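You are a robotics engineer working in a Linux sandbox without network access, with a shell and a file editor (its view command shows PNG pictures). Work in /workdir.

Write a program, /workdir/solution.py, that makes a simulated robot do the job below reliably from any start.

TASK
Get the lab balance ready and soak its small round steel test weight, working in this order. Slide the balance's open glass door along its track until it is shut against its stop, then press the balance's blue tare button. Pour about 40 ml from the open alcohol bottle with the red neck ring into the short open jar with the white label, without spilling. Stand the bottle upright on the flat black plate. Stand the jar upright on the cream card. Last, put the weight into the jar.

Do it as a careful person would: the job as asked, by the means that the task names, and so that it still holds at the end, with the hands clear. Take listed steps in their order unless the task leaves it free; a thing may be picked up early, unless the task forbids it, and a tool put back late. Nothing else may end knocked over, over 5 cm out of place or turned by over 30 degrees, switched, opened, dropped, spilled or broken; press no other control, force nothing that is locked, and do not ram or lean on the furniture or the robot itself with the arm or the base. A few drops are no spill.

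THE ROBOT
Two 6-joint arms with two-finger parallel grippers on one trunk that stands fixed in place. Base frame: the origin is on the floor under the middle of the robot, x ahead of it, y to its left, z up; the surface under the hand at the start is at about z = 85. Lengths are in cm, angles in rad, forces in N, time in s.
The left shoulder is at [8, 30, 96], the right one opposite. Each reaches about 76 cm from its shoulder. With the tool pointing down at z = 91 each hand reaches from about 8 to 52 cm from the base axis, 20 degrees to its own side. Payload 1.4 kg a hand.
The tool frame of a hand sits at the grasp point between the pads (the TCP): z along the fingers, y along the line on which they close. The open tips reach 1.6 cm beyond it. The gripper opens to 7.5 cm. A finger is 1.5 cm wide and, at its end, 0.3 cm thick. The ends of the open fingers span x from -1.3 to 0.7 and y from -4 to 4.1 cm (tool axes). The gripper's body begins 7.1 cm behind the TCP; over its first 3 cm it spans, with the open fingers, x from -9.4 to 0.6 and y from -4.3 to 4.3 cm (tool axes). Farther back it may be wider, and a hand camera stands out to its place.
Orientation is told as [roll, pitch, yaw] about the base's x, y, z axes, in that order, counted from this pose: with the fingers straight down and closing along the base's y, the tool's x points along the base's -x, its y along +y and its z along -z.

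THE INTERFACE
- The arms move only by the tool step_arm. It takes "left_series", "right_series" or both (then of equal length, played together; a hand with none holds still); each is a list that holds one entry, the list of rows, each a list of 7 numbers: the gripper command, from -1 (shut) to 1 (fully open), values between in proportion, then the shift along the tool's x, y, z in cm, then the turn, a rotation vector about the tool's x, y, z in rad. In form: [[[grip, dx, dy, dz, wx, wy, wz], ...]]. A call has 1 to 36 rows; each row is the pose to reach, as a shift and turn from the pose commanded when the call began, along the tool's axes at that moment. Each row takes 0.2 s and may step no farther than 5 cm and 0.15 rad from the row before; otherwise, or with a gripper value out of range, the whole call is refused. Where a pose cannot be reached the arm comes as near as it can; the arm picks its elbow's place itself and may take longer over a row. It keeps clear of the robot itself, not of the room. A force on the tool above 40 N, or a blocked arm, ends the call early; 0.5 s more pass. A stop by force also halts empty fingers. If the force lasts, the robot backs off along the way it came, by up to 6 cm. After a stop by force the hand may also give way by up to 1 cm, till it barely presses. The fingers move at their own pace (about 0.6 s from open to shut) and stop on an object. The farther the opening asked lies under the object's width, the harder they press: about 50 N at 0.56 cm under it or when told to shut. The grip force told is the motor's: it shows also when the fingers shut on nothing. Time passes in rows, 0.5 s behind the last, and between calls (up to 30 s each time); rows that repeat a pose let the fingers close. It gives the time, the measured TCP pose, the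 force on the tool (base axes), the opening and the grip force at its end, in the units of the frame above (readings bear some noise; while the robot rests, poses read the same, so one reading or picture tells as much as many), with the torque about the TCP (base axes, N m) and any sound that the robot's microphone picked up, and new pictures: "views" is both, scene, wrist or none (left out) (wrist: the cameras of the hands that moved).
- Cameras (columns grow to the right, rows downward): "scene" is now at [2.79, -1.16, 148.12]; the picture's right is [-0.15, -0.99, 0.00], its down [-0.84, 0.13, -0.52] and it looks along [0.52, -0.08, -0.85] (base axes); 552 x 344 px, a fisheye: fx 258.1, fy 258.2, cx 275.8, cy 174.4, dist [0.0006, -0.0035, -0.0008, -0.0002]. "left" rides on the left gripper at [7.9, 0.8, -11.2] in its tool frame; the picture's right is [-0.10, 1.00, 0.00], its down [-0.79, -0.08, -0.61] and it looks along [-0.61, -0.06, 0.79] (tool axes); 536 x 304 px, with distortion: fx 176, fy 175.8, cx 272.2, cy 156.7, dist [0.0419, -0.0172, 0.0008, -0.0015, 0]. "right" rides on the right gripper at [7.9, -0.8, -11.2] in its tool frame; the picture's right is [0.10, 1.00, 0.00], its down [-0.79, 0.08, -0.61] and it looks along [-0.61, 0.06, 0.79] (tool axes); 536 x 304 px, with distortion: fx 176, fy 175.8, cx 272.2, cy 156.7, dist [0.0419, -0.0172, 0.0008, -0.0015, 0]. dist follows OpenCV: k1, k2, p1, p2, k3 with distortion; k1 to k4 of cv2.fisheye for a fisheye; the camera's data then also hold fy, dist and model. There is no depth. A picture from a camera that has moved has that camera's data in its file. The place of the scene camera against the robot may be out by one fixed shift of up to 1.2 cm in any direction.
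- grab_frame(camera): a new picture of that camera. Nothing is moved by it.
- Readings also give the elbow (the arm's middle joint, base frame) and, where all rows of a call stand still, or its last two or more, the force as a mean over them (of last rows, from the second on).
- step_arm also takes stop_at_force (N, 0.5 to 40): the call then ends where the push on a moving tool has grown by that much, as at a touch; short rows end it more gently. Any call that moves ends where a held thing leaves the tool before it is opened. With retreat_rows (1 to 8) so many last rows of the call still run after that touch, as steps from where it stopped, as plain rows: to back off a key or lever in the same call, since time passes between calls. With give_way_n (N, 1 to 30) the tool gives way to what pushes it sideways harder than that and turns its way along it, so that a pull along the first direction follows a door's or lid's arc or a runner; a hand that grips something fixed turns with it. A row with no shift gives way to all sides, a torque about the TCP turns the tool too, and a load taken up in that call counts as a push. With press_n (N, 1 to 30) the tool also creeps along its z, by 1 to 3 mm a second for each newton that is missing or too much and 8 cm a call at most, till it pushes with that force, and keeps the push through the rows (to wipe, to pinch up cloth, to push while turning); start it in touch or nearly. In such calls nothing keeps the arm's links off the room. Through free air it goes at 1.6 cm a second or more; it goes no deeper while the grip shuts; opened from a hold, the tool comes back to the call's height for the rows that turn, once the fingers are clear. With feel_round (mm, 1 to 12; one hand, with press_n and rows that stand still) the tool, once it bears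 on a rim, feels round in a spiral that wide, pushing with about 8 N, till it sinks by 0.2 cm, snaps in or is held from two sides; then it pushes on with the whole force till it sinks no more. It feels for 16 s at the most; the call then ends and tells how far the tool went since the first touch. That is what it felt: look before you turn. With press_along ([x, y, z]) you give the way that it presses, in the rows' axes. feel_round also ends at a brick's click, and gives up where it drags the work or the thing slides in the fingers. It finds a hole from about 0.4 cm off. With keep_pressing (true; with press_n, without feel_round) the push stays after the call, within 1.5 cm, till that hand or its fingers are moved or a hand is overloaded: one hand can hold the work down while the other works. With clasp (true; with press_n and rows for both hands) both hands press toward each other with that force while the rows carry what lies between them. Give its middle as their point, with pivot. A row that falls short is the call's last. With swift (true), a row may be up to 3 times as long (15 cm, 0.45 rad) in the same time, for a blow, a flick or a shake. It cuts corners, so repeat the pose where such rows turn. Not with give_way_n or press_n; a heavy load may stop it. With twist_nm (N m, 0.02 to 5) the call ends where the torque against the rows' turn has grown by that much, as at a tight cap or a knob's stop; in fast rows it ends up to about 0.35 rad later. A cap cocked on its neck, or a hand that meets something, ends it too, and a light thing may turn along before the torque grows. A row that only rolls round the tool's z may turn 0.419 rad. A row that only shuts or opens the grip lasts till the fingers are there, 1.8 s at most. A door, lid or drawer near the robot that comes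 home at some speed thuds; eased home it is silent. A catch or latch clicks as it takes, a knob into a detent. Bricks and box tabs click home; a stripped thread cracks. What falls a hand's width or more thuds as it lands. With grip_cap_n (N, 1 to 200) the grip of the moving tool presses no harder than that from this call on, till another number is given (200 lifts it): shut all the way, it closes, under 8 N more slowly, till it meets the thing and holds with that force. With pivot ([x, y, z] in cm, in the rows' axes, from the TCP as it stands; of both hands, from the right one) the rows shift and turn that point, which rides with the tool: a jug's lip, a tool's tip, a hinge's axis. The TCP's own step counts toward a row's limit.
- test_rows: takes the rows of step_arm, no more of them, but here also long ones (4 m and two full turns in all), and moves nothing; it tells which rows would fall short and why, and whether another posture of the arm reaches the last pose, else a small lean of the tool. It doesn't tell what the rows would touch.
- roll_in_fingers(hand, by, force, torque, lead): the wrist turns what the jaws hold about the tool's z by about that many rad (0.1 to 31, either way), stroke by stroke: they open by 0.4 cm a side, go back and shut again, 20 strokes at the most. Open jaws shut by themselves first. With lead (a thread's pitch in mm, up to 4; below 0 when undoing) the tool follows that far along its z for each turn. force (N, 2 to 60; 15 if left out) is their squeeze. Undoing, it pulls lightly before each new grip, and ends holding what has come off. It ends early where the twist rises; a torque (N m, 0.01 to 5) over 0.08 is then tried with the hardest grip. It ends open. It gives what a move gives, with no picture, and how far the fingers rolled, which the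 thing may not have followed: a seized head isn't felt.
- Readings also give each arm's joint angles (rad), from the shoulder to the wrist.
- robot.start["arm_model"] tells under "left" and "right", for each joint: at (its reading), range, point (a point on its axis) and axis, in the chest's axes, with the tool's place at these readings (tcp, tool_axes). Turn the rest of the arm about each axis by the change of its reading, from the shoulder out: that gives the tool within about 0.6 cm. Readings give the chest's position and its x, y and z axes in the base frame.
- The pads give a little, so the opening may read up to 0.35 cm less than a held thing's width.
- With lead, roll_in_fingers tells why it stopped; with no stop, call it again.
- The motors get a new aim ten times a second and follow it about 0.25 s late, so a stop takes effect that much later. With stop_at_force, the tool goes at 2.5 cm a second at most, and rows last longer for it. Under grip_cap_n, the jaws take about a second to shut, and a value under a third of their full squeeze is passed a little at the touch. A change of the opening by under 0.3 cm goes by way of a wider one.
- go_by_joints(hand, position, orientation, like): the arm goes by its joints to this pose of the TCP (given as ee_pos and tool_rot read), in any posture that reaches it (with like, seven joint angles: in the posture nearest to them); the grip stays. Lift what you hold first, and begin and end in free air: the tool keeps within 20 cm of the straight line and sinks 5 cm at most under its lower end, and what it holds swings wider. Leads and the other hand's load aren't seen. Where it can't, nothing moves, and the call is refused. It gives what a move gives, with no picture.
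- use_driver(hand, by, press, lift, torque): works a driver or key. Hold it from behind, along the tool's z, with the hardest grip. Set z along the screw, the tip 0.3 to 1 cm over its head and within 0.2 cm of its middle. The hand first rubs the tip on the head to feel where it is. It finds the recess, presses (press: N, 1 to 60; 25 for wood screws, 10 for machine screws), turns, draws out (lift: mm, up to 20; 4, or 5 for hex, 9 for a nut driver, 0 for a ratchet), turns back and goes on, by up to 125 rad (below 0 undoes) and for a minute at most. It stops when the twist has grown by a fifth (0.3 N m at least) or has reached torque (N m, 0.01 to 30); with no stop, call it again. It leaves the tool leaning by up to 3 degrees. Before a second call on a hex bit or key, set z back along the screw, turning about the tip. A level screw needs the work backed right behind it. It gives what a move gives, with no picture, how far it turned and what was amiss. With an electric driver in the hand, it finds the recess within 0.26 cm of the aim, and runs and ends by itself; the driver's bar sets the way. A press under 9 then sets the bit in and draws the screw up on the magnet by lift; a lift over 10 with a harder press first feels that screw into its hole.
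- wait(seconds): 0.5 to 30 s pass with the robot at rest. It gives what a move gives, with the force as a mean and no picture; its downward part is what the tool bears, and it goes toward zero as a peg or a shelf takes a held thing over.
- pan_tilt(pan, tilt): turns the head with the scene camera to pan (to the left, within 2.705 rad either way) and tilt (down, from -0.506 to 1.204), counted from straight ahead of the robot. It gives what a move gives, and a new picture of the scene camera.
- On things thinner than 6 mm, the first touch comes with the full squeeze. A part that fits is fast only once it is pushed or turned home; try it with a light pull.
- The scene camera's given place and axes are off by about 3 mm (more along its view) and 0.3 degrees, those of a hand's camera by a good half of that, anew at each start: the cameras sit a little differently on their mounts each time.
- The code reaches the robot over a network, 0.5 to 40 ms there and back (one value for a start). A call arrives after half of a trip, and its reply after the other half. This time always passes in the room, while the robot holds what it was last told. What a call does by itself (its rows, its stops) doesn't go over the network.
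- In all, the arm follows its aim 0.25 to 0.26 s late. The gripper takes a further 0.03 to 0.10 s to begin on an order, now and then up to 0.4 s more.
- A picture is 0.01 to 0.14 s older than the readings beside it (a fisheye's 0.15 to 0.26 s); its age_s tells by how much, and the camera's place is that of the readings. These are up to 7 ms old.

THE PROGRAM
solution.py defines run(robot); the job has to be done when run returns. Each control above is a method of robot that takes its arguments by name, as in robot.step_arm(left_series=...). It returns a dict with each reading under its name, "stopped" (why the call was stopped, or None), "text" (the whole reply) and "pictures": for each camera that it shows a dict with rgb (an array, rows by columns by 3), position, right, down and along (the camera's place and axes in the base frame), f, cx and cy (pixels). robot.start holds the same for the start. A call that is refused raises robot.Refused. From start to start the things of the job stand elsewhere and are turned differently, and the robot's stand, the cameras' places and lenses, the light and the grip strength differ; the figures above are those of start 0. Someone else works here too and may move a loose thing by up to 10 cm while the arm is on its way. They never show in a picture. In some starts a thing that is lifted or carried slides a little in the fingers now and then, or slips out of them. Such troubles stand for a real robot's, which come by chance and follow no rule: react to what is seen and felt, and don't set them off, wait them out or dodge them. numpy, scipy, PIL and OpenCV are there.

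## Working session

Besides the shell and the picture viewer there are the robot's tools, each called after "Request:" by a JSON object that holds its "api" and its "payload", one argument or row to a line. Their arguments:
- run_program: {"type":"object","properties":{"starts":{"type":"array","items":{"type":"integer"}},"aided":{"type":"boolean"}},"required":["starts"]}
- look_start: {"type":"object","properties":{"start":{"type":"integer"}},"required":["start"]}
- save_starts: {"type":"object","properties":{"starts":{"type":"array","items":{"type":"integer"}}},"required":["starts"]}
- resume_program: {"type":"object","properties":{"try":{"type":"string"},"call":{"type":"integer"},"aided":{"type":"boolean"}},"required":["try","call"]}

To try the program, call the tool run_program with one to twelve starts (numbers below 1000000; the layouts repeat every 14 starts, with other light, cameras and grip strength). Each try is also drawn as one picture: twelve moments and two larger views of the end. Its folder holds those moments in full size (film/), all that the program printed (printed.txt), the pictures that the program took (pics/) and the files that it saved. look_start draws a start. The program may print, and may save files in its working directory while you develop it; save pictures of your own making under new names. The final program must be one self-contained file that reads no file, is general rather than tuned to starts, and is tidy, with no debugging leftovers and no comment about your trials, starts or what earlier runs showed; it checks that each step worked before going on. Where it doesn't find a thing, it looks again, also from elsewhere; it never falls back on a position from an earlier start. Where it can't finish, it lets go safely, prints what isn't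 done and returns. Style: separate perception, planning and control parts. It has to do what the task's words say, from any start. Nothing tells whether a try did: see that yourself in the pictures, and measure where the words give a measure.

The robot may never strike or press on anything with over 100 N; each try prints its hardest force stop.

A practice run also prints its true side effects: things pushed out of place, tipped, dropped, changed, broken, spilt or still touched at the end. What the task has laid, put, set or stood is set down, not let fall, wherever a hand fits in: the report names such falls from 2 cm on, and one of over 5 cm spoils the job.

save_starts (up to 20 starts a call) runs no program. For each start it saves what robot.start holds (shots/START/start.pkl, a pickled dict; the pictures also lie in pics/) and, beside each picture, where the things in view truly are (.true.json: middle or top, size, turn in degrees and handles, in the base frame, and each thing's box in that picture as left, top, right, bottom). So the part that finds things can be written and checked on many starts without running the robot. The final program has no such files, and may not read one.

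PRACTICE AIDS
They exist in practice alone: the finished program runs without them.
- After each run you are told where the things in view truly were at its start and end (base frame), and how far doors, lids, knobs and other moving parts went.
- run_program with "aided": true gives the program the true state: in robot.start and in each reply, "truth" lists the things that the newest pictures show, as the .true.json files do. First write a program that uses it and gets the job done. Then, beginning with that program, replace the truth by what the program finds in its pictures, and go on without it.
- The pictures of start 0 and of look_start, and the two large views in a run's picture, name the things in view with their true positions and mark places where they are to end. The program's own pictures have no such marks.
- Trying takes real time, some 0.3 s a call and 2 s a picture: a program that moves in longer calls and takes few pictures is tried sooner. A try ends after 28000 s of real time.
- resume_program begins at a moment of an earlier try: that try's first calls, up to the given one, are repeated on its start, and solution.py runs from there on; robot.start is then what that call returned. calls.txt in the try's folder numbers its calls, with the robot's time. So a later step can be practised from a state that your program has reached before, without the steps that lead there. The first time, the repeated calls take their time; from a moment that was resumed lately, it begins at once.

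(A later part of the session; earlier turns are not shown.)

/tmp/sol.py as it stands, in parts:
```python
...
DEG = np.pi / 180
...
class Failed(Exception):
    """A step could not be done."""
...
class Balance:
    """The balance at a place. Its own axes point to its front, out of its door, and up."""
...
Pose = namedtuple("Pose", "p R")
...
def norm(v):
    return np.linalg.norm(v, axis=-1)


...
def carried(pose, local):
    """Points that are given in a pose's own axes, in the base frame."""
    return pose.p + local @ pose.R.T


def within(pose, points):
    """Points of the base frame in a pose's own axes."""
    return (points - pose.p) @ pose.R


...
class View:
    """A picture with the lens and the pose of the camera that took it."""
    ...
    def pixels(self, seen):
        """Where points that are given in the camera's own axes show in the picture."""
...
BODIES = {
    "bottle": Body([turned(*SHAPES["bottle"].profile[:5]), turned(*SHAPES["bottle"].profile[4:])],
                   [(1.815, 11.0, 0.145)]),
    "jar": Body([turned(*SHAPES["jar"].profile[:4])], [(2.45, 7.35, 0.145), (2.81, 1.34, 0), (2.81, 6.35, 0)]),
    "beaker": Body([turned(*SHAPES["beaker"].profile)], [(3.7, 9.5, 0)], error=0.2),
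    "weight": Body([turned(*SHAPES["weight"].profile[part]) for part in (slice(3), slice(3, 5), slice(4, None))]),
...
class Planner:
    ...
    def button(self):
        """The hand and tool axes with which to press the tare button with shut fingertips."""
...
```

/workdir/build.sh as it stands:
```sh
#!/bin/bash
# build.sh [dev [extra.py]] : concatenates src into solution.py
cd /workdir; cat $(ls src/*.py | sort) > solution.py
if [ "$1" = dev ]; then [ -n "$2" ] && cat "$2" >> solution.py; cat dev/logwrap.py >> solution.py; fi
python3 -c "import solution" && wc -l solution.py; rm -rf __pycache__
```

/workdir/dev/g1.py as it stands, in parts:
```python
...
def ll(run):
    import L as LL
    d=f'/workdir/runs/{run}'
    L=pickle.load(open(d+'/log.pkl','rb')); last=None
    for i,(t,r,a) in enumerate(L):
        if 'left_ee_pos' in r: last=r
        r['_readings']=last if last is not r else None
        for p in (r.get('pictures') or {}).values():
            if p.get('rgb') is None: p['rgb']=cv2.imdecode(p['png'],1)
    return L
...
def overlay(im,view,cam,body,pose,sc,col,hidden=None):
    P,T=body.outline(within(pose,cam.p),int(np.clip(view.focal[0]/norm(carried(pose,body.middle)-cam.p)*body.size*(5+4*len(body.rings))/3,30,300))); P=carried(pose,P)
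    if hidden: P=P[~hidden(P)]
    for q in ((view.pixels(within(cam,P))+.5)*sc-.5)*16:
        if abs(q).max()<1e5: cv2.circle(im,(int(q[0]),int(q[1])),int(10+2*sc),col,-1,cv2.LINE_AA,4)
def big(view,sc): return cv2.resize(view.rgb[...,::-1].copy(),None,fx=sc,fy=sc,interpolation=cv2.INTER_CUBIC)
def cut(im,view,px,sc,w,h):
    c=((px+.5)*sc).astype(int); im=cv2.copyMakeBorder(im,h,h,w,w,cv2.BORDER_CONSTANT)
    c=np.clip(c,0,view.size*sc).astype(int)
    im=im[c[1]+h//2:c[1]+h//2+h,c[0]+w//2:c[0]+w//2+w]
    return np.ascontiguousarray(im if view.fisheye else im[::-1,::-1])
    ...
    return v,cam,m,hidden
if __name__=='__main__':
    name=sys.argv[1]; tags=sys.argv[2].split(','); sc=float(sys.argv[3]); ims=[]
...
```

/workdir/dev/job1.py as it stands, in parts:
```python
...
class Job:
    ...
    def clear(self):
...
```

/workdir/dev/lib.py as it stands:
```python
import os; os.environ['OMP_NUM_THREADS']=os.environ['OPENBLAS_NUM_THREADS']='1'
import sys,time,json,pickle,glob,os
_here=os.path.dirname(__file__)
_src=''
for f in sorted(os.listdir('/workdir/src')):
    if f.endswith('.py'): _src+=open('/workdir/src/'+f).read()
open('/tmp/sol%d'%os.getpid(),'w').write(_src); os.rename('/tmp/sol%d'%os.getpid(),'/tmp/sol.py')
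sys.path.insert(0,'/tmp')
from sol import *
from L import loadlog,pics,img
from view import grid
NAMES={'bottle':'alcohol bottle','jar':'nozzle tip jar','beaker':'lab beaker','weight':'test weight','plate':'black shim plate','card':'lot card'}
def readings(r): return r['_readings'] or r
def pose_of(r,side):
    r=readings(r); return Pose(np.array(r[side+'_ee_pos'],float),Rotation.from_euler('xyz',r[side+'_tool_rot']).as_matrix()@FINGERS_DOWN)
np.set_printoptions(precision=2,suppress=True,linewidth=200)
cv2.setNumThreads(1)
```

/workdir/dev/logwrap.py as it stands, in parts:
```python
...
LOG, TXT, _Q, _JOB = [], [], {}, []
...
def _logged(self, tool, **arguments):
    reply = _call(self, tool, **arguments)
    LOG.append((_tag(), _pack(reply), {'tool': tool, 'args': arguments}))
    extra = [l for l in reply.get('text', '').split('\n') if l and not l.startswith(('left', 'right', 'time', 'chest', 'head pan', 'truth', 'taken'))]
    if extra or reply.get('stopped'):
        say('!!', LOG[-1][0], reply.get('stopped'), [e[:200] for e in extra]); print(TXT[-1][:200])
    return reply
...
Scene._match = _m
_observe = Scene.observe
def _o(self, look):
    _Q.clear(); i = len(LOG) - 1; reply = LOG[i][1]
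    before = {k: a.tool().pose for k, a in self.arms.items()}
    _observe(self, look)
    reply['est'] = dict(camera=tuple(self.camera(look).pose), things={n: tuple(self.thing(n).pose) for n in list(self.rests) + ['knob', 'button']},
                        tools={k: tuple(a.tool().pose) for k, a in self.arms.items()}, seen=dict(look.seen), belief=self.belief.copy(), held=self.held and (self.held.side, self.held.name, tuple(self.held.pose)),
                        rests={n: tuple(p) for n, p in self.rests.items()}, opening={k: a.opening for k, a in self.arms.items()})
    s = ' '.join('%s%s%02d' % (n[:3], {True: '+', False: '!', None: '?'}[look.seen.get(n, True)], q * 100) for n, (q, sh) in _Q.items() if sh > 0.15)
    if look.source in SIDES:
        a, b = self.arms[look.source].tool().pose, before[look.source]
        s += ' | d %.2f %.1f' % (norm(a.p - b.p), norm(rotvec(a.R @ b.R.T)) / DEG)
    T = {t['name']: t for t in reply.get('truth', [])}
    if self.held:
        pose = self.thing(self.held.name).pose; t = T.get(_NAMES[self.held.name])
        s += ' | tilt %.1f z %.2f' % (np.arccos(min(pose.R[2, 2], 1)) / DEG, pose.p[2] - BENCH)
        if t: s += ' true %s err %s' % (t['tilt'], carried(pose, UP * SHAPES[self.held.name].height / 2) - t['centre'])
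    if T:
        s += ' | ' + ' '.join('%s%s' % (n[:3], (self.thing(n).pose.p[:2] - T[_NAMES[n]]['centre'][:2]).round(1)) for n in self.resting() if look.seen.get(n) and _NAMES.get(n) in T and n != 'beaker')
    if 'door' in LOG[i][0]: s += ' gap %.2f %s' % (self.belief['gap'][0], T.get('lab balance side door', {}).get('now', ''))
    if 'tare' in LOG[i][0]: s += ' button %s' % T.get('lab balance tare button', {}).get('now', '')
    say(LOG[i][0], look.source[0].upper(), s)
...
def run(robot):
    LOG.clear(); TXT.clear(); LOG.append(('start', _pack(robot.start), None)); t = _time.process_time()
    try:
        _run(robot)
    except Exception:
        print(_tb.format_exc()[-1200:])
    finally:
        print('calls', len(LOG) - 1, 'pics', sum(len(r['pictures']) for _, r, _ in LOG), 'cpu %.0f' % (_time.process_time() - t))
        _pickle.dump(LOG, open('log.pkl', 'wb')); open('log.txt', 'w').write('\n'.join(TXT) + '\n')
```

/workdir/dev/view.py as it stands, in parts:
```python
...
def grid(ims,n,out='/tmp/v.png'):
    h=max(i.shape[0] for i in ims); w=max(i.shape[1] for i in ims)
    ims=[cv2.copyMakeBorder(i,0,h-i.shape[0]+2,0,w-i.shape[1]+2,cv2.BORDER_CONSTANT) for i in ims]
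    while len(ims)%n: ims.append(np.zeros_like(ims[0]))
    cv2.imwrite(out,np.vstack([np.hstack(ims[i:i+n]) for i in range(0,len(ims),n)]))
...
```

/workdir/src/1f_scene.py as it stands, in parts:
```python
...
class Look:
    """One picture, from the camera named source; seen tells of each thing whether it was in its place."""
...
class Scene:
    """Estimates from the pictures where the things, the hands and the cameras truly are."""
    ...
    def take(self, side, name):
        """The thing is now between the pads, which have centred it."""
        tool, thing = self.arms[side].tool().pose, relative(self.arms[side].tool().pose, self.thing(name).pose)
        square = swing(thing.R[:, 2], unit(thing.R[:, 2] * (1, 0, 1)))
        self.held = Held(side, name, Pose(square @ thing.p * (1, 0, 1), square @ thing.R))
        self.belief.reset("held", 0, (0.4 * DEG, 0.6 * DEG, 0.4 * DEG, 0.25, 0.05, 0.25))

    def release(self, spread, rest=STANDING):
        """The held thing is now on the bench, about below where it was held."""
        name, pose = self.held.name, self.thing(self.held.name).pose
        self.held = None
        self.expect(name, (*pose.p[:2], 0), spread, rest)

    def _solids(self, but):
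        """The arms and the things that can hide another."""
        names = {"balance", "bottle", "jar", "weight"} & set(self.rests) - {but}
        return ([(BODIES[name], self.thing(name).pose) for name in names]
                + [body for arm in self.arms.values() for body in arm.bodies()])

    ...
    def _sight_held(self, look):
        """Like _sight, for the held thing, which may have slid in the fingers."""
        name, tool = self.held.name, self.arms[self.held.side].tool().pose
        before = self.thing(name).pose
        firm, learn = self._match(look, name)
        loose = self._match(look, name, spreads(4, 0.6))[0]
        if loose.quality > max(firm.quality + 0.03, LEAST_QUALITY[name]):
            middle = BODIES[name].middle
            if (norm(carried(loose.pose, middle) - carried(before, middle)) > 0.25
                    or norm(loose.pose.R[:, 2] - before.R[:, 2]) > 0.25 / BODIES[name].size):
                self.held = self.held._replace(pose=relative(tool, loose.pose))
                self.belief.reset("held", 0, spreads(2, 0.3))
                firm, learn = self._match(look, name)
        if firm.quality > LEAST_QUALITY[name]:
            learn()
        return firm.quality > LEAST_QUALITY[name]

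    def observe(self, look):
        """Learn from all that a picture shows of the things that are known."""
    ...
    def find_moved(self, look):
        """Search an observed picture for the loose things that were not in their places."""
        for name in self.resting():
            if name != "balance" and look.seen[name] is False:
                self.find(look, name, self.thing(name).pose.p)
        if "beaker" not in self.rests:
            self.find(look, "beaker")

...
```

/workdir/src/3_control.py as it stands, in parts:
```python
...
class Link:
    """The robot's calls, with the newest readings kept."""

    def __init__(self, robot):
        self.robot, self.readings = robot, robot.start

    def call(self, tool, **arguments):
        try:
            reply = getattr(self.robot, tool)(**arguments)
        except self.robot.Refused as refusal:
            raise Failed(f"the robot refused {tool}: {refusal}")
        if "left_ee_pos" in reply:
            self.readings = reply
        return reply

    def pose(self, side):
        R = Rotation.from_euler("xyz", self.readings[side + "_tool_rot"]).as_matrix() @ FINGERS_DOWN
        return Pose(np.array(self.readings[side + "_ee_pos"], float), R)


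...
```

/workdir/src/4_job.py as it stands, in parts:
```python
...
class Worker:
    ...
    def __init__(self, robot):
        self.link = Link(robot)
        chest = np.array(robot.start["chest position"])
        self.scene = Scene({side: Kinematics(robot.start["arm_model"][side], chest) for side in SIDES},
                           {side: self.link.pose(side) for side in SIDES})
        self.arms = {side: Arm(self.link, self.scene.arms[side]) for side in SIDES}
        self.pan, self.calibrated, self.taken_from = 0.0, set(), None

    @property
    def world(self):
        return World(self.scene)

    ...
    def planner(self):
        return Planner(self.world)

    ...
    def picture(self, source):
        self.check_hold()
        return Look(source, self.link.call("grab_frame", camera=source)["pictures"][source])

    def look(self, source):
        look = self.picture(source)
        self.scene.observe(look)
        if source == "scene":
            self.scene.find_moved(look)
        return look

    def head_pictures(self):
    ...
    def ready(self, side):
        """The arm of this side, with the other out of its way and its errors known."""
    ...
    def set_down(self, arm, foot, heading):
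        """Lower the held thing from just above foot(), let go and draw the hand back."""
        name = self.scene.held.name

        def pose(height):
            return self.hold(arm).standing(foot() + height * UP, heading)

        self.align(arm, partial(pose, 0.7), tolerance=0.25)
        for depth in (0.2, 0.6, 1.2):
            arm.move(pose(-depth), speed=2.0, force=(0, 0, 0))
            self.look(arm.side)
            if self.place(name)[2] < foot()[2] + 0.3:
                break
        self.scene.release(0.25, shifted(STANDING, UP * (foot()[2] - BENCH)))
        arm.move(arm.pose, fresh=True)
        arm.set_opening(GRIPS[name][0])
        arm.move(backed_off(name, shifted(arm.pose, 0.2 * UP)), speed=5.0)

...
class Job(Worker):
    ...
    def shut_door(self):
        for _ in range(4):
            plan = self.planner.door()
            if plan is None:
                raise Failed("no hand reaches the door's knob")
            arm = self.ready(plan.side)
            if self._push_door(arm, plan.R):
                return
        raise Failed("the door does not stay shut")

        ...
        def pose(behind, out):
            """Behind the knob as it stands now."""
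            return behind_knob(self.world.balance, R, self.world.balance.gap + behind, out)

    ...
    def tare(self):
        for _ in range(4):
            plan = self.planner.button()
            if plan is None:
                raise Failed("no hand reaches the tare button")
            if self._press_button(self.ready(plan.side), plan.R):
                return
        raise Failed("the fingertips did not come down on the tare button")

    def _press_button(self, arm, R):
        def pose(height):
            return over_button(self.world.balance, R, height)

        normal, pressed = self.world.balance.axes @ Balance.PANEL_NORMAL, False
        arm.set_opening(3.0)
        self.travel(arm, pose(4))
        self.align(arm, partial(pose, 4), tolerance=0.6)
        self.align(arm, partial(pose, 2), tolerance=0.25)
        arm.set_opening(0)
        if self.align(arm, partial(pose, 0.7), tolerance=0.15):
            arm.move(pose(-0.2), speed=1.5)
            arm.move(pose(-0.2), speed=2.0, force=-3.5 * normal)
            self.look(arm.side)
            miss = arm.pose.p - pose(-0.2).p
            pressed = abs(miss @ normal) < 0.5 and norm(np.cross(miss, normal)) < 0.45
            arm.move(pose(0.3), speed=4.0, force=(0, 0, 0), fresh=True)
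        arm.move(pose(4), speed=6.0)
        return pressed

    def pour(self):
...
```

View /workdir/runs/010_start0/film.png

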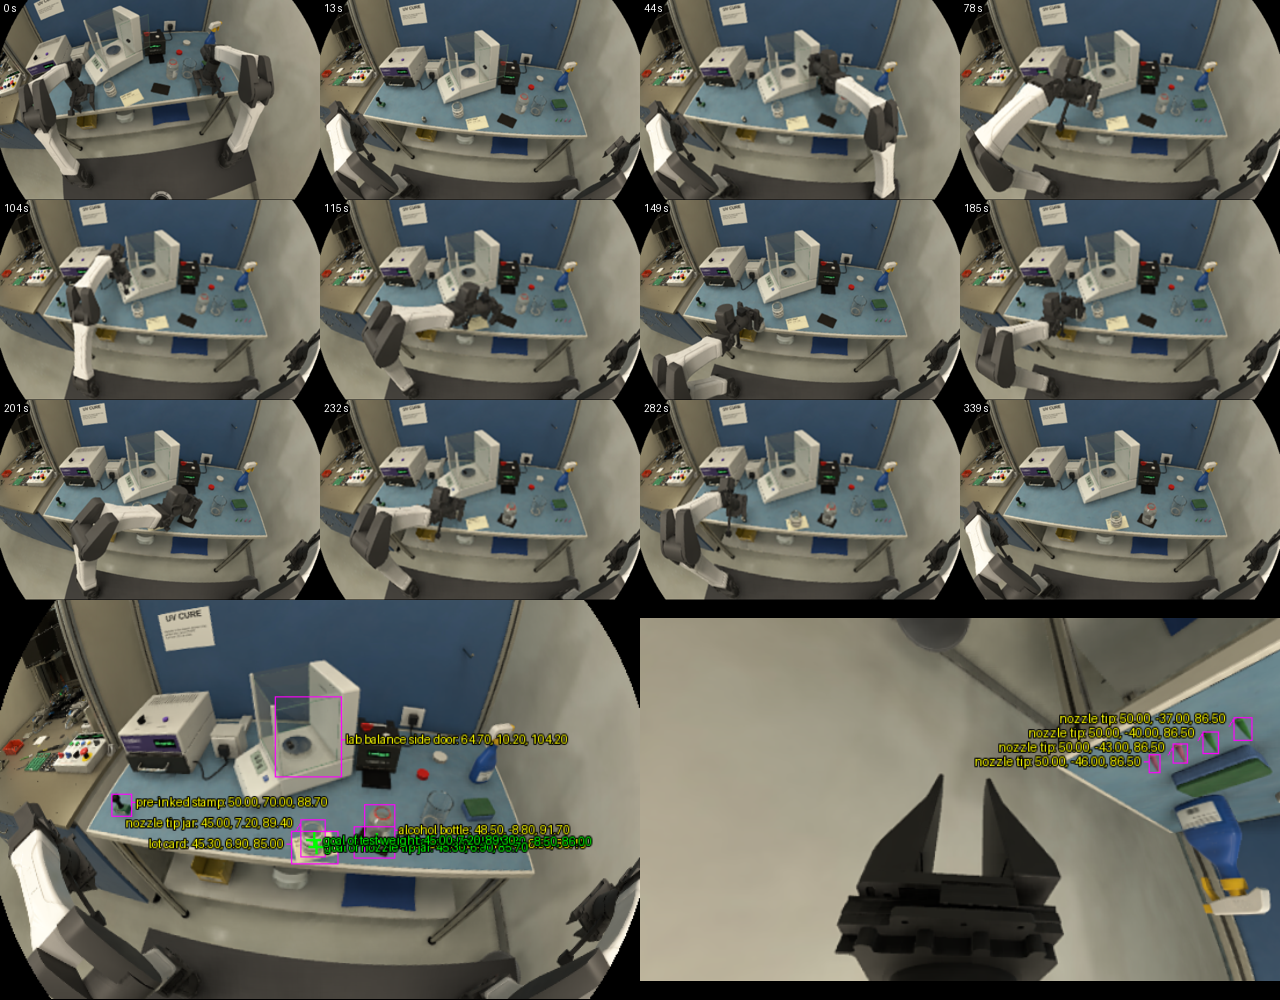

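```bash
cd /workdir
cut -c1-215 runs/010_start0/log.txt | sed 's/holding\///; s/confirm/c/; s/align/a/' | grep -v "  a True"
```

```text
  6   find balance scene True None [72.43 17.55 85.  ] 0.0 [0.93 1.  ]
  6   find card scene True None [45.31  6.82 85.  ] 0.0 [0.91 1.  ]
  6   find plate scene True None [48.54 -8.7  85.  ] 0.0 [0.91 1.  ]
  6   find bottle scene True None [ 56.21 -16.2   85.  ] 0.0 [0.6 1. ]
  6   find jar scene True None [49.97 17.27 85.  ] 0.0 [0.7 1. ]
  6   find beaker scene True None [ 55.94 -25.32  85.  ] 0.0 [0.64 1.  ]
  6   find weight scene True None [43.15 34.83 85.  ] 0.0 [0.88 1.  ]
  6 survey/head_pictures S car+90 pla+90 jar+70 wei+88 bot+65 bal+92 bea+63 but+93 kno+97 | car[ 0.1 -0.3] pla[ 0.2 -0.3] bot[ 0.3 -0.4] jar[ 0.4 -0.1] wei[ 0.  -0.2]
  6   DOOR right 4.5 0.0 78.0
  8 shut_door/ready R fin+95 pla+97 bot+71 car+89 jar+60 wei+78 bal+82 bea+66 | d 0.62 3.4 | car[0.4 0. ] pla[0.5 0. ] bot[ 0.6 -0. ] jar[0.6 0.3] wei[0.2 0.1] gap 10.84 10.8
 10 shut_door/ready R fin+84 pla+95 bot+65 car+94 jar+59 wei+68 bal+88 bea+53 kno+92 | d 0.28 0.2 | car[ 0.2 -0.1] pla[ 0.4 -0.1] bot[ 0.4 -0.1] jar[0.4 0.2] wei[0.2 0. ] gap 10.89 10.8
 14 shut_door/_push_door:1906/a R fin+90 bal+79 kno+92 | d 0.29 0.1 |  gap 10.82 10.8
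 17 shut_door/_push_door:1907/a R fin+82 bal+71 kno+90 | d 0.04 0.0 |  gap 10.80 10.8
 22 shut_door/_push_door:1909/a R bal+71 kno+94 | d 0.09 0.1 |  gap 10.78 10.8
 26 shut_door/_push_door:1909/a R bal+74 kno+89 | d 0.15 0.1 |  gap 10.76 10.8
 30 shut_door/_push_door:1909/a R bal+69 kno+87 | d 0.06 0.0 |  gap 10.75 10.8
 32 shut_door/_push_door:1914 R bal+77 kno+96 | d 0.11 0.0 |  gap 2.21 2.39
 38 shut_door/_push_door:1923 R fin+79 bal+75 kno+92 | d 0.04 0.0 |  gap -0.05 0.0
 38   door True
 38   BUTTON left 4.93 -7.42 30.0 -18.75
 41 tare/ready L fin+98 wei+84 jar+57 car+96 pla+87 bal+75 bot+75 bea+88 but+91 | d 0.30 3.8 | car[ 0.2 -0.1] pla[ 0.4 -0.1] bot[ 0.3 -0.2] jar[ 0.4 -0. ] wei[ 0.2 -0. ] button -0.0
 43 tare/ready L fin+84 jar+56 car+98 pla+90 bal+87 bot+68 bea+83 but+98 kno+93 | d 0.19 0.1 | car[ 0.2 -0.1] pla[ 0.4 -0.2] bot[ 0.3 -0.2] jar[ 0.3 -0.1] button -0.0
 46 tare/_press_button:1945/a L fin+95 bal+77 but+97 kno+73 | d 0.49 0.1 |  button -0.0
 48 tare/_press_button:1945/a L fin+94 bal+68 but+94 kno+71 | d 0.07 0.0 |  button -0.0
 51 tare/_press_button:1946/a L fin+97 bal+71 but+94 kno+52 | d 0.22 0.0 |  button -0.0
 56 tare/_press_button:1948/a L bal+73 but+95 | d 0.06 0.1 |  button -0.0
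 60 tare/_press_button:1948/a L bal+72 but+94 | d 0.06 0.1 |  button -0.0
 61 !! tare/_press_button:1949 None ['heard: click']
 63 tare/_press_button:1951 L bal+68 but+95 | d 0.11 0.0 |  button 0.2
 65   press True
 66 pour/c S car+90 pla+89 jar+73 wei+78 bot+67 bal+92 bea+65 but+84 kno+80 | car[ 0.2 -0.1] pla[ 0.3 -0.2] bot[ 0.3 -0.2] jar[ 0.3 -0. ] wei[ 0.1 -0. ]
 67 pour/c S car+90 pla+89 jar+73 wei+84 bot+68 bal+93 bea+65 but+81 kno+80 | car[ 0.2 -0.1] pla[ 0.3 -0.2] bot[ 0.3 -0.2] jar[ 0.3 -0. ] wei[ 0.1 -0.1]
 68 pour/c S car+90 pla+89 jar+73 wei+85 bot+68 bal+92 bea+67 but+82 kno+80 | car[ 0.2 -0.1] pla[ 0.3 -0.2] bot[ 0.3 -0.2] jar[ 0.3 -0. ] wei[ 0.1 -0.1]
 68   TAKE bottle left 4.42 head -58.6 lean 68.0
 71 pour/travel/c L fin+95 pla+93 bot+68 bal?92 bea+88 | d 0.32 0.3 | pla[ 0.2 -0.2] bot[ 0.2 -0.2]
 73 pour/travel/c L fin+97 bot+67 bea+80 | d 0.12 0.1 | bot[ 0.2 -0.2]
 75 pour/_grip:1828/a/c L fin+97 pla+94 bot+74 bea+80 | d 0.14 0.1 | pla[ 0.2 -0.2] bot[ 0.2 -0.2]
 79 pour/_grip:1831/a/c L fin+97 bot+77 bea+78 | d 0.17 0.1 | bot[ 0.2 -0.2]
 83 pour/_grip:1831/a/c L fin+97 pla+94 bot+76 bea+76 | d 0.16 0.0 | pla[ 0.2 -0.1] bot[ 0.2 -0.1]
 85 pour/_grip:1831/a/c L fin+96 pla?97 bot+76 bea+76 | d 0.09 0.0 | bot[ 0.2 -0.1]
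 88 pour/_grip:1831/a/c L fin+86 bot+74 bea?90 | d 0.08 0.0 | bot[ 0.2 -0.1]
 91 pour/_grip:1837 L bot+78 bea+77 | d 0.01 0.0 | tilt 1.2 z 1.10 true 2 err [0.11 0.04 0.2 ] | 
 94 pour/travel/c L bot+74 jar+66 pla+87 bal+87 bea+81 kno+95 | d 0.08 0.1 | tilt 0.4 z 2.42 true 0 err [ 0.04 -0.01  0.12] | pla[ 0.2 -0.1] jar[0.3 0. ]
 96 pour/travel/c L bot+77 wei+74 car+93 pla+93 bal+87 bea+60 | d 0.07 0.1 | tilt 0.2 z 2.30 true 0 err [-0.15 -0.02  0.2 ] | car[ 0.2 -0.1] pla[ 0.2 -0.1] wei[0.1 0. ]
 97 pour/travel/c S car+90 pla+89 jar+73 bal+92 bea+69 but+97 kno+79 | tilt 0.2 z 2.30 true 0 err [-0.15 -0.02  0.2 ] | car[ 0.2 -0.1] pla[ 0.2 -0.1] jar[0.3 0. ]
100 pour/_pour_out:1991/a/c L bot+82 jar+64 car+98 bal+82 pla+94 bea+60 | d 0.16 0.0 | tilt 0.5 z 2.32 true 0 err [-0.05 -0.03  0.12] | car[ 0.2 -0.1] pla[ 0.2 -0.1] jar[ 0.3 -0. ]
102 pour/_pour_out:1991/a/c L bot+78 jar+59 car+97 pla+91 bal?81 bea+62 but+87 | d 0.12 0.2 | tilt 34.6 z 6.13 true 35 err [-0.05 -0.09  0.2 ] | car[ 0.2 -0.1] pla[ 0.2 -0.1] jar[ 0.2 -0. ]
104 pour/_pour_out:1991/a/c L bot+81 jar+56 car+97 pla+92 bal+91 but+91 | d 0.11 0.1 | tilt 55.1 z 7.79 true 55 err [ 0.03 -0.03  0.26] | car[ 0.2 -0.1] pla[ 0.2 -0.1] jar[ 0.2 -0. ]
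106 pour/_pour_out:1991/a/c L bot+83 jar?71 car+94 bal+91 but+99 | d 0.09 0.0 | tilt 71.0 z 8.92 true 71 err [ 0.07 -0.07  0.2 ] | car[ 0.2 -0. ]
107 pour/_pour_out:1991/a/c S car+90 pla+89 jar?74 bal+93 bea+66 kno+68 | tilt 71.0 z 8.92 true 71 err [-0.04 -0.07  0.21] | car[ 0.2 -0.1] pla[ 0.2 -0.1]
107   find jar scene False [49.78 17.28 85.  ]   [0.74 0.2 ]
109 pour/_pour_out:1996 L bot+72 jar?67 car+96 bal+93 but+99 | d 0.05 0.0 | tilt 78.4 z 9.87 true 78 err [ 0.01 -0.11  0.26] | car[ 0.1 -0.1]
111 pour/_pour_out:1996 L bot+76 car+95 bal+91 but+99 | d 0.04 0.0 | tilt 81.3 z 10.70 true 81 err [-0.01 -0.16  0.16] | car[ 0.1 -0.1]
113 pour/_pour_out:1996 L bot+78 jar?56 car+95 bal+94 but+99 | d 0.03 0.0 | tilt 81.8 z 10.89 true 82 err [-0.03 -0.09  0.21] | car[ 0.1 -0. ]
115 pour/_pour_out:1999 L bot+78 jar?58 car+96 bal+92 but+99 | d 0.01 0.0 | tilt 81.8 z 10.88 true 82 err [-0.02 -0.1   0.2 ] | car[ 0.1 -0. ]
115   POUR True 2.25 -16.12 -61.12 2.3 tilt 81.77
117 stand:2011/c S car+90 pla+89 jar+71 bal+92 bea+69 but+97 kno+80 | tilt 0.6 z 2.07 true 1 err [-0.09  0.03  0.17] | car[ 0.1 -0.1] pla[ 0.2 -0.1] jar[ 0.2 -0. ]
119 stand:2022/travel/c L bot+74 car+99 jar+62 bal+89 kno+84 | d 0.05 0.1 | tilt 0.4 z 2.37 true 0 err [ 0.07 -0.01  0.07] | car[ 0.1 -0.1] jar[ 0.2 -0. ]
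120 stand:2022/travel/c S car?97 pla+89 jar+67 wei+84 bal+93 bea+69 but+97 kno+79 | tilt 0.4 z 2.37 true 0 err [-0.02 -0.01  0.07] | pla[ 0.2 -0.1] jar[ 0.2 -0. ] wei[ 0. -0.]
122 stand:2022/travel/c L bot+71 pla?82 bal+94 | d 0.02 0.0 | tilt 0.5 z 2.60 true 0 err [ 0.09 -0.01  0.1 ] | 
123 stand:2022/travel/c S pla+92 jar+75 bal+92 bea+67 but+97 kno+76 | tilt 0.5 z 2.60 true 0 err [ 0.09 -0.01  0.1 ] | pla[ 0.2 -0.1] jar[0.2 0. ]
125 stand:2022/a/c L bot+79 bal?83 bea+83 | d 0.05 0.0 | tilt 0.1 z 2.45 true 0 err [0.1  0.07 0.05] | 
126 stand:2022/a/c S pla+93 jar+66 bal+91 bea+69 but+97 kno+77 | tilt 0.1 z 2.45 true 0 err [0.1  0.07 0.05] | pla[ 0.2 -0.1] jar[0.3 0. ]
128 stand:2023/set_down:1850/a L bot+81 pla+86 bal+93 bea+80 | d 0.07 0.0 | tilt 0.2 z 1.01 true 0 err [-0.04  0.01  0.11] | pla[ 0.2 -0.1]
130 stand:2023/set_down:1853 L bot+82 pla+90 bal+85 bea+78 | d 0.08 0.0 | tilt 0.5 z 0.42 true 0 err [-0.07 -0.04  0.12] | pla[ 0.2 -0.1]
134 stand:2024/c L fin+97 bot+78 pla+89 bal+93 bea+69 | d 0.09 0.0 | pla[ 0.2 -0.2] bot[-0.   0.1]
135 stand:2011/c S bot+67 pla+92 jar+74 bal+92 bea+68 but+97 kno+77 | pla[ 0.2 -0.1] bot[-0.  0.] jar[0.3 0. ]
135   find card scene False [45.43  6.83 85.  ]   [0. 0.]
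136 stand:2012/c S bot+67 pla+93 jar+74 bal+92 bea+68 but+97 kno+77 | pla[ 0.2 -0.1] bot[-0.  0.] jar[0.3 0. ]
137 stand:2014/c S bot+66 pla+92 jar+75 bal+92 bea+68 but+97 kno+79 | pla[ 0.2 -0.1] bot[-0.  0.] jar[0.3 0. ]
137   TAKE jar left 5.0 head -16.07 lean 50.0
139 stand:2014/travel/c L fin+96 car+99 jar+50 pla+85 bot+72 bal+83 bea+80 | d 0.14 0.1 | car[ 0.1 -0. ] pla[ 0.2 -0.1] bot[-0.  0.] jar[0.3 0. ]
141 stand:2014/travel/c L fin+85 jar+64 car+97 pla+87 bot+75 bal+86 but+90 kno+98 | d 0.12 0.2 | car[ 0.1 -0. ] pla[ 0.2 -0.1] bot[0. 0.] jar[0.2 0. ]
144 stand:2014/_grip:1828/a/c L fin+87 jar+67 car+96 pla+91 bot+71 bal+84 | d 0.12 0.0 | car[ 0.1 -0. ] pla[ 0.2 -0.1] bot[0. 0.] jar[ 0.2 -0. ]
146 stand:2014/_grip:1831/a/c L fin+87 jar+66 car+98 pla+87 bot+70 bal?81 | d 0.05 0.0 | car[ 0.1 -0. ] pla[ 0.2 -0.1] bot[0. 0.] jar[ 0.2 -0. ]
149 stand:2014/_grip:1831/a/c L fin+92 jar+60 car+97 pla+92 bot+75 bal?84 | d 0.05 0.0 | car[ 0.1 -0.1] pla[ 0.2 -0.1] bot[0. 0.] jar[ 0.2 -0. ]
152 stand:2014/_grip:1837 L jar+62 car+99 pla+90 bot+79 bal+78 | d 0.09 0.0 | tilt 0.3 z 2.52 true 0 err [ 0.59 -0.45  0.02] | car[ 0.1 -0. ] pla[ 0.2 -0.1] bot[0. 0.]
155 stand:2022/a/c L jar+60 car+98 pla+87 bot+79 bal+86 kno+76 | d 0.12 0.1 | tilt 0.4 z 2.31 true 0 err [ 0.56 -0.58  0.01] | car[ 0. -0.] pla[ 0.2 -0.1] bot[0.  0.1]
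157 stand:2023/set_down:1850/a L jar+59 car+97 pla+91 bot+76 bal+90 | d 0.14 0.1 | tilt 0.4 z 0.64 true 0 err [ 0.51 -0.57 -0.06] | car[ 0. -0.] pla[ 0.2 -0.1] bot[0.1 0.1]
159 stand:2023/set_down:1853 L jar+57 car+97 pla+91 bot+67 bal+81 | d 0.04 0.0 | tilt 0.7 z 0.01 true 1 err [ 0.49 -0.61 -0.09] | car[ 0. -0.] pla[ 0.2 -0.1] bot[0.1 0.1]
163 stand:2024/c L fin+97 car+96 jar+63 pla+89 bot?77 bal+90 bea?67 | d 0.07 0.0 | car[-0.  0.] pla[ 0.2 -0.1] jar[ 0.6 -0.6]
164 soak/c S car+93 jar+68 bot+69 pla+87 bal+88 bea+66 but+97 kno+76 | car[ 0.1 -0.1] pla[ 0.2 -0.2] bot[ 0.1 -0. ] jar[ 0.5 -0.5]
164   find weight scene False [43.12 34.82 85.  ]   [0. 0.]
164   TAKE weight left 5.0 head 7.39 lean 30.0
167 soak/travel/c L fin+87 jar+59 car+93 pla+92 bot+67 bal+79 bea+75 | d 0.11 0.1 | car[ 0.1 -0.1] pla[ 0.2 -0.2] bot[ 0.1 -0. ] jar[ 0.4 -0.4]
168 soak/travel/c S jar+67 car+89 bot+70 pla+85 bal+90 bea+68 but+95 kno+79 | car[ 0.1 -0.1] pla[ 0.2 -0.2] bot[ 0.1 -0.1] jar[ 0.4 -0.4]
168   find weight scene False [43.17 34.8  85.  ]   [0. 0.]
170 soak/travel/c L fin+95 wei+92 jar+60 car+97 bot+77 bal?71 but+87 | d 0.11 0.1 | car[ 0.1 -0.1] bot[ 0.2 -0.1] jar[ 0.4 -0.4] wei[ 0.1 -0.1]
172 soak/_grip:1828/a/c L fin+95 wei+86 jar+47 car+95 bal+92 kno+92 | d 0.09 0.1 | car[ 0.1 -0.1] jar[ 0.4 -0.4] wei[ 0.1 -0.1]
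176 soak/_grip:1831/a/c L fin+96 wei+85 car+98 bal+89 kno+98 | d 0.13 0.0 | car[ 0.1 -0.1] wei[ 0.1 -0.1]
180 soak/_grip:1831/a/c L fin+95 wei+88 car+94 bal+87 | d 0.09 0.1 | car[ 0.1 -0.1] wei[ 0.1 -0.1]
183 soak/_grip:1837 L wei+94 car+94 bal+87 but+90 kno+98 | d 0.08 0.0 | tilt 0.1 z 2.11 true 0 err [ 0.31 -0.08 -0.19] | car[ 0.2 -0.1]
185 soak/_dip:2048/travel/c L wei+96 jar+59 car+95 bot?94 bal?76 but?94 | d 0.11 0.1 | tilt 0.3 z 2.08 true 0 err [ 0.4  -0.19 -0.12] | car[ 0.2 -0.1] jar[ 0.3 -0.4]
187 soak/_dip:2048/travel/c L wei+91 jar+61 car+96 pla+97 bot+74 bal?88 bea+66 but+93 | d 0.05 0.0 | tilt 0.5 z 2.06 true 1 err [ 0.47 -0.33 -0.24] | car[ 0.2 -0.2] pla[ 0.3 -0.2] bot[ 0.2 -0.1] jar[ 0.3 -0.4]
189 soak/_dip:2048/c L wei+93 jar+69 car+94 pla+95 bot+89 bal+80 bea?75 | d 0.06 0.0 | tilt 0.4 z 2.07 true 0 err [ 0.46 -0.44 -0.23] | car[ 0.2 -0.2] pla[ 0.3 -0.2] bot[ 0.2 -0.1] jar[ 0.3 -0.3]
194 soak/_dip:2052/a/c L wei+92 jar+63 car+98 bot+66 pla+83 bal+88 bea+85 but+95 kno+79 | d 0.09 0.1 | tilt 0.5 z 10.09 true 1 err [ 0.59 -0.38 -0.21] | car[ 0.2 -0.2] pla[ 0.3 -0.3] bot[ 0.2 -0.1] jar[ 0.
198 soak/_dip:2052/a/c L wei+92 jar+59 car+99 bot+64 pla+81 bal+88 bea+81 but+95 kno+82 | d 0.01 0.0 | tilt 0.1 z 10.36 true 0 err [ 0.59 -0.49 -0.34] | car[ 0.2 -0.2] pla[ 0.3 -0.3] bot[ 0.2 -0.1] jar[ 0.
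200 soak/_dip:2052/a/c L wei+96 jar+61 car+99 bot+64 pla+83 bal+85 bea+87 but+96 kno+71 | d 0.15 0.1 | tilt 0.2 z 8.77 true 0 err [ 0.5  -0.5  -0.23] | car[ 0.2 -0.2] pla[ 0.3 -0.3] bot[ 0.2 -0.1] jar[ 0.3
204 soak/_dip:2052/a/c L wei+96 jar+62 car+99 bot+65 pla+85 bal+85 bea+85 but+96 kno+68 | d 0.07 0.0 | tilt 0.6 z 6.38 true 1 err [ 0.52 -0.51 -0.22] | car[ 0.2 -0.2] pla[ 0.3 -0.3] bot[ 0.2 -0.1] jar[ 0.3
208 soak/_dip:2052/a/c L wei+97 jar+63 car+99 bot+65 pla+84 bal+85 bea+82 but+96 kno+69 | d 0.09 0.1 | tilt 0.9 z 6.46 true 1 err [ 0.57 -0.41 -0.24] | car[ 0.2 -0.2] pla[ 0.3 -0.3] bot[ 0.2 -0.1] jar[ 0.2
211 soak/_dip:2052/a/c L jar+63 car+95 bot+69 pla+83 bal+84 bea+85 but+97 kno+75 | d 0.05 0.1 | tilt 0.0 z 6.23 true 0 err [ 0.55 -0.38 -0.27] | car[ 0.2 -0.2] pla[ 0.3 -0.3] bot[ 0.2 -0.1] jar[ 0.2 -0.2]
213 soak/_dip:2052/a/c L jar+60 car+98 bot+74 pla+86 bal+83 bea+63 kno+60 | d 0.10 0.0 | tilt 0.3 z 4.07 true 0 err [ 0.55 -0.46 -0.23] | car[ 0.2 -0.2] pla[ 0.3 -0.3] bot[ 0.2 -0.1] jar[ 0.2 -0.2]
```

```bash
cd /workdir/dev; cat > V.py <<'EOF'
# V.py RUN ncols scale name|- idx...   overlays of the logged estimates (name: crop round that thing)
from g1 import *
def load(run):
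    d=glob.glob(f'/workdir/runs/{run}*')[0]; L=pickle.load(open(d+'/log.pkl','rb')); last=None
    for i,(t,r,a) in enumerate(L):
        if 'left_ee_pos' in r: last=r
        r['_readings']=last if last is not r else None
        for p in (r.get('pictures') or {}).values():
            if p.get('rgb') is None: p['rgb']=cv2.imdecode(p['png'],1)
    return L
def draw(L,i,sc,name,w=420,h=460,marks=True):
    t,r,a=L[i]; k,p=list(r['pictures'].items())[0]; v=View(p); im=big(v,sc); e=r.get('est')
    if e:
        cam=Pose(*e['camera'])
        for n,q in e['things'].items():
            if marks: overlay(im,v,cam,BODIES[n],Pose(*q),sc,{True:(0,255,0),False:(0,0,255),None:(0,200,255)}[e['seen'].get(n)])
    if name!='-' and e: im=cut(im,v,v.pixels(within(cam,carried(Pose(*e['things'][name]),BODIES[name].middle))),sc,w,h)
    elif k!='scene': im=np.ascontiguousarray(im[::-1,::-1])
    cv2.putText(im,'%d %s'%(i,t[-40:]),(4,14),0,.45,(0,255,255),1,cv2.LINE_AA); return im
if __name__=='__main__':
    L=load(sys.argv[1]); sc=float(sys.argv[3])
    grid([draw(L,abs(int(i)),sc,sys.argv[4],marks=int(i)>0) for i in sys.argv[5:]],int(sys.argv[2]))
EOF
python3 V.py 010 4 3 jar 149 152 163 -152 189 194 204 213
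```

```text
(no output)
```

View /tmp/v.png

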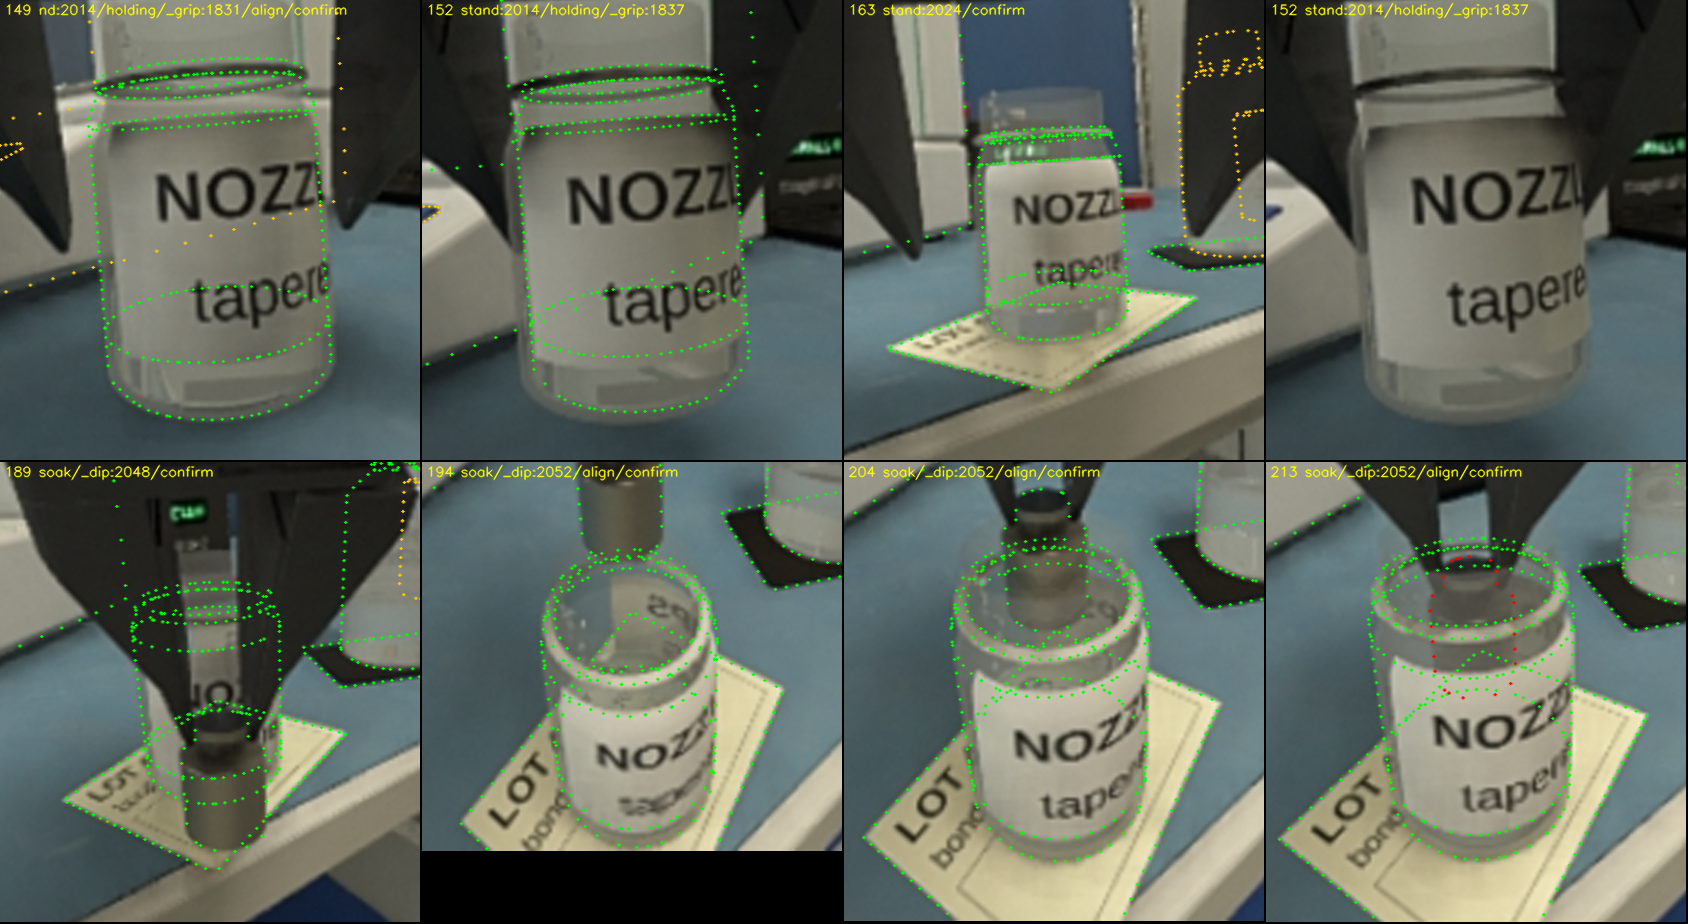

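```bash
cd /workdir; grep -c click runs/009_start*/printed.txt runs/008*/printed.txt | tr '\n' ' '; python3 - <<'EOF'
p='/workdir/src/4_job.py'; s=open(p).read()
s=s.replace('''        self.pan, self.calibrated, self.taken_from = 0.0, set(), None
''','''        self.pan, self.calibrated, self.taken_from, self.newest = 0.0, set(), None, {}
''')
s=s.replace('''        look = self.picture(source)
        self.scene.observe(look)
        if source == "scene":
            self.scene.find_moved(look)
        return look
''','''        """Observe with a camera, unless that was done since the robot last moved."""
        key = source, self.link.readings["time"]
        if key not in self.newest:
            self.newest = {key: self.picture(source)}
            self.scene.observe(self.newest[key])
            if source == "scene":
                self.scene.find_moved(self.newest[key])
        return self.newest[key]
''')
s=s.replace('''        raise Failed("the fingertips did not come down on the tare button")''','''        raise Failed("the tare button does not click")''')
s=s.replace('''        for _ in range(4):
            plan = self.planner.button()''','''        for force in (3.0, 4.0, 5.0, 6.0):
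            plan = self.planner.button()''')
s=s.replace("self._press_button(self.ready(plan.side), plan.R)","self._press_button(self.ready(plan.side), plan.R, force)")
s=s.replace("def _press_button(self, arm, R):","def _press_button(self, arm, R, force):")
s=s.replace('''        normal, pressed = self.world.balance.axes @ Balance.PANEL_NORMAL, False
''','''        normal, clicks = self.world.balance.axes @ Balance.PANEL_NORMAL, self.link.clicks
''')
s=s.replace('''force=-3.5 * normal)
            self.look(arm.side)
            miss = arm.pose.p - pose(-0.2).p
            pressed = abs(miss @ normal) < 0.5 and norm(np.cross(miss, normal)) < 0.45
''','''force=-force * normal)
''')
s=s.replace("        return pressed\n","        return self.link.clicks > clicks\n")
s=s.replace('''            name = self.scene.held.name
            self.scene.release(0.5)
            del self.scene.rests[name]
''','''            self.scene.forget("weight")
''')
open(p,'w').write(s)
p='/workdir/src/3_control.py'; s=open(p).read()
s=s.replace('''        self.robot, self.readings = robot, robot.start
''','''        self.robot, self.readings, self.clicks = robot, robot.start, 0
''')
s=s.replace('''            self.readings = reply
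''','''            self.readings = reply
        self.clicks += "click" in reply["text"]
''')
s=s.replace("with the newest readings kept.","with the newest readings kept and the clicks that were heard counted.")
open(p,'w').write(s)
p='/workdir/src/1f_scene.py'; s=open(p).read()
s=s.replace('''    def _solids(self, but):''','''    def forget(self, name):
        """The thing is no longer in a hand or on the bench."""
        self.held = None if self.held and self.held.name == name else self.held
        self.rests.pop(name, None)

    def _solids(self, but):''')
s=s.replace("(0.4 * DEG, 0.6 * DEG, 0.4 * DEG, 0.25, 0.05, 0.25)","(0.4 * DEG, 0.6 * DEG, 0.4 * DEG, 0.1, 0.05, 0.1)")
s=s.replace("firm.quality + 0.03","firm.quality + 0.06")
open(p,'w').write(s)

p='/workdir/dev/logwrap.py'; s=open(p).read()
s=s.replace('''_observe = Scene.observe
''','''EVENTS, _DEPTH = [], [0]
_init = Look.__init__
def _i(self, source, picture):
    _init(self, source, picture); self.index = len(LOG) - 1
Look.__init__ = _i
def _record(cls, name):
    old = getattr(cls, name)
    def _w(self, *a, **k):
        if not _DEPTH[0]:
            EVENTS.append((len(LOG) - 1, getattr(self, 'side', None), name, [('look', x.index) if isinstance(x, Look) else ('pose', tuple(x)) if isinstance(x, Pose) else ('', x) for x in a], k))
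        _DEPTH[0] += 1
        try: return old(self, *a, **k)
        finally: _DEPTH[0] -= 1
    setattr(cls, name, _w)
_record(TrueArm, 'note')
for _n in ('survey', 'observe', 'calibrate', 'find', 'find_moved', 'take', 'release', 'expect_gap', 'forget'): _record(Scene, _n)
_observe = Scene.observe
''')
s=s.replace("_Q.clear(); i = len(LOG) - 1;","_Q.clear(); i = look.index;")
s=s.replace("LOG.clear(); TXT.clear();","LOG.clear(); TXT.clear(); EVENTS.clear();")
s=s.replace("_pickle.dump(LOG, open('log.pkl', 'wb'));","LOG[0][1]['events'] = EVENTS; _pickle.dump(LOG, open('log.pkl', 'wb'));")
s=s.replace("; print(TXT[-1][:200])","; 'click' in TXT[-1] or print(TXT[-1][:200])")
open(p,'w').write(s)
EOF
./build.sh dev
```

```text
runs/009_start1/printed.txt:1 runs/009_start11/printed.txt:1 runs/009_start12/printed.txt:1 runs/009_start13/printed.txt:3 runs/009_start2/printed.txt:1 runs/009_start3/printed.txt:1 runs/009_start4/printed.txt:1 runs/009_start5/printed.txt:0 runs/009_start6/printed.txt:1 runs/009_start7/printed.txt:1 runs/009_start8/printed.txt:1 runs/009_start9/printed.txt:1 runs/008_start0/printed.txt:0 2196 solution.py
```

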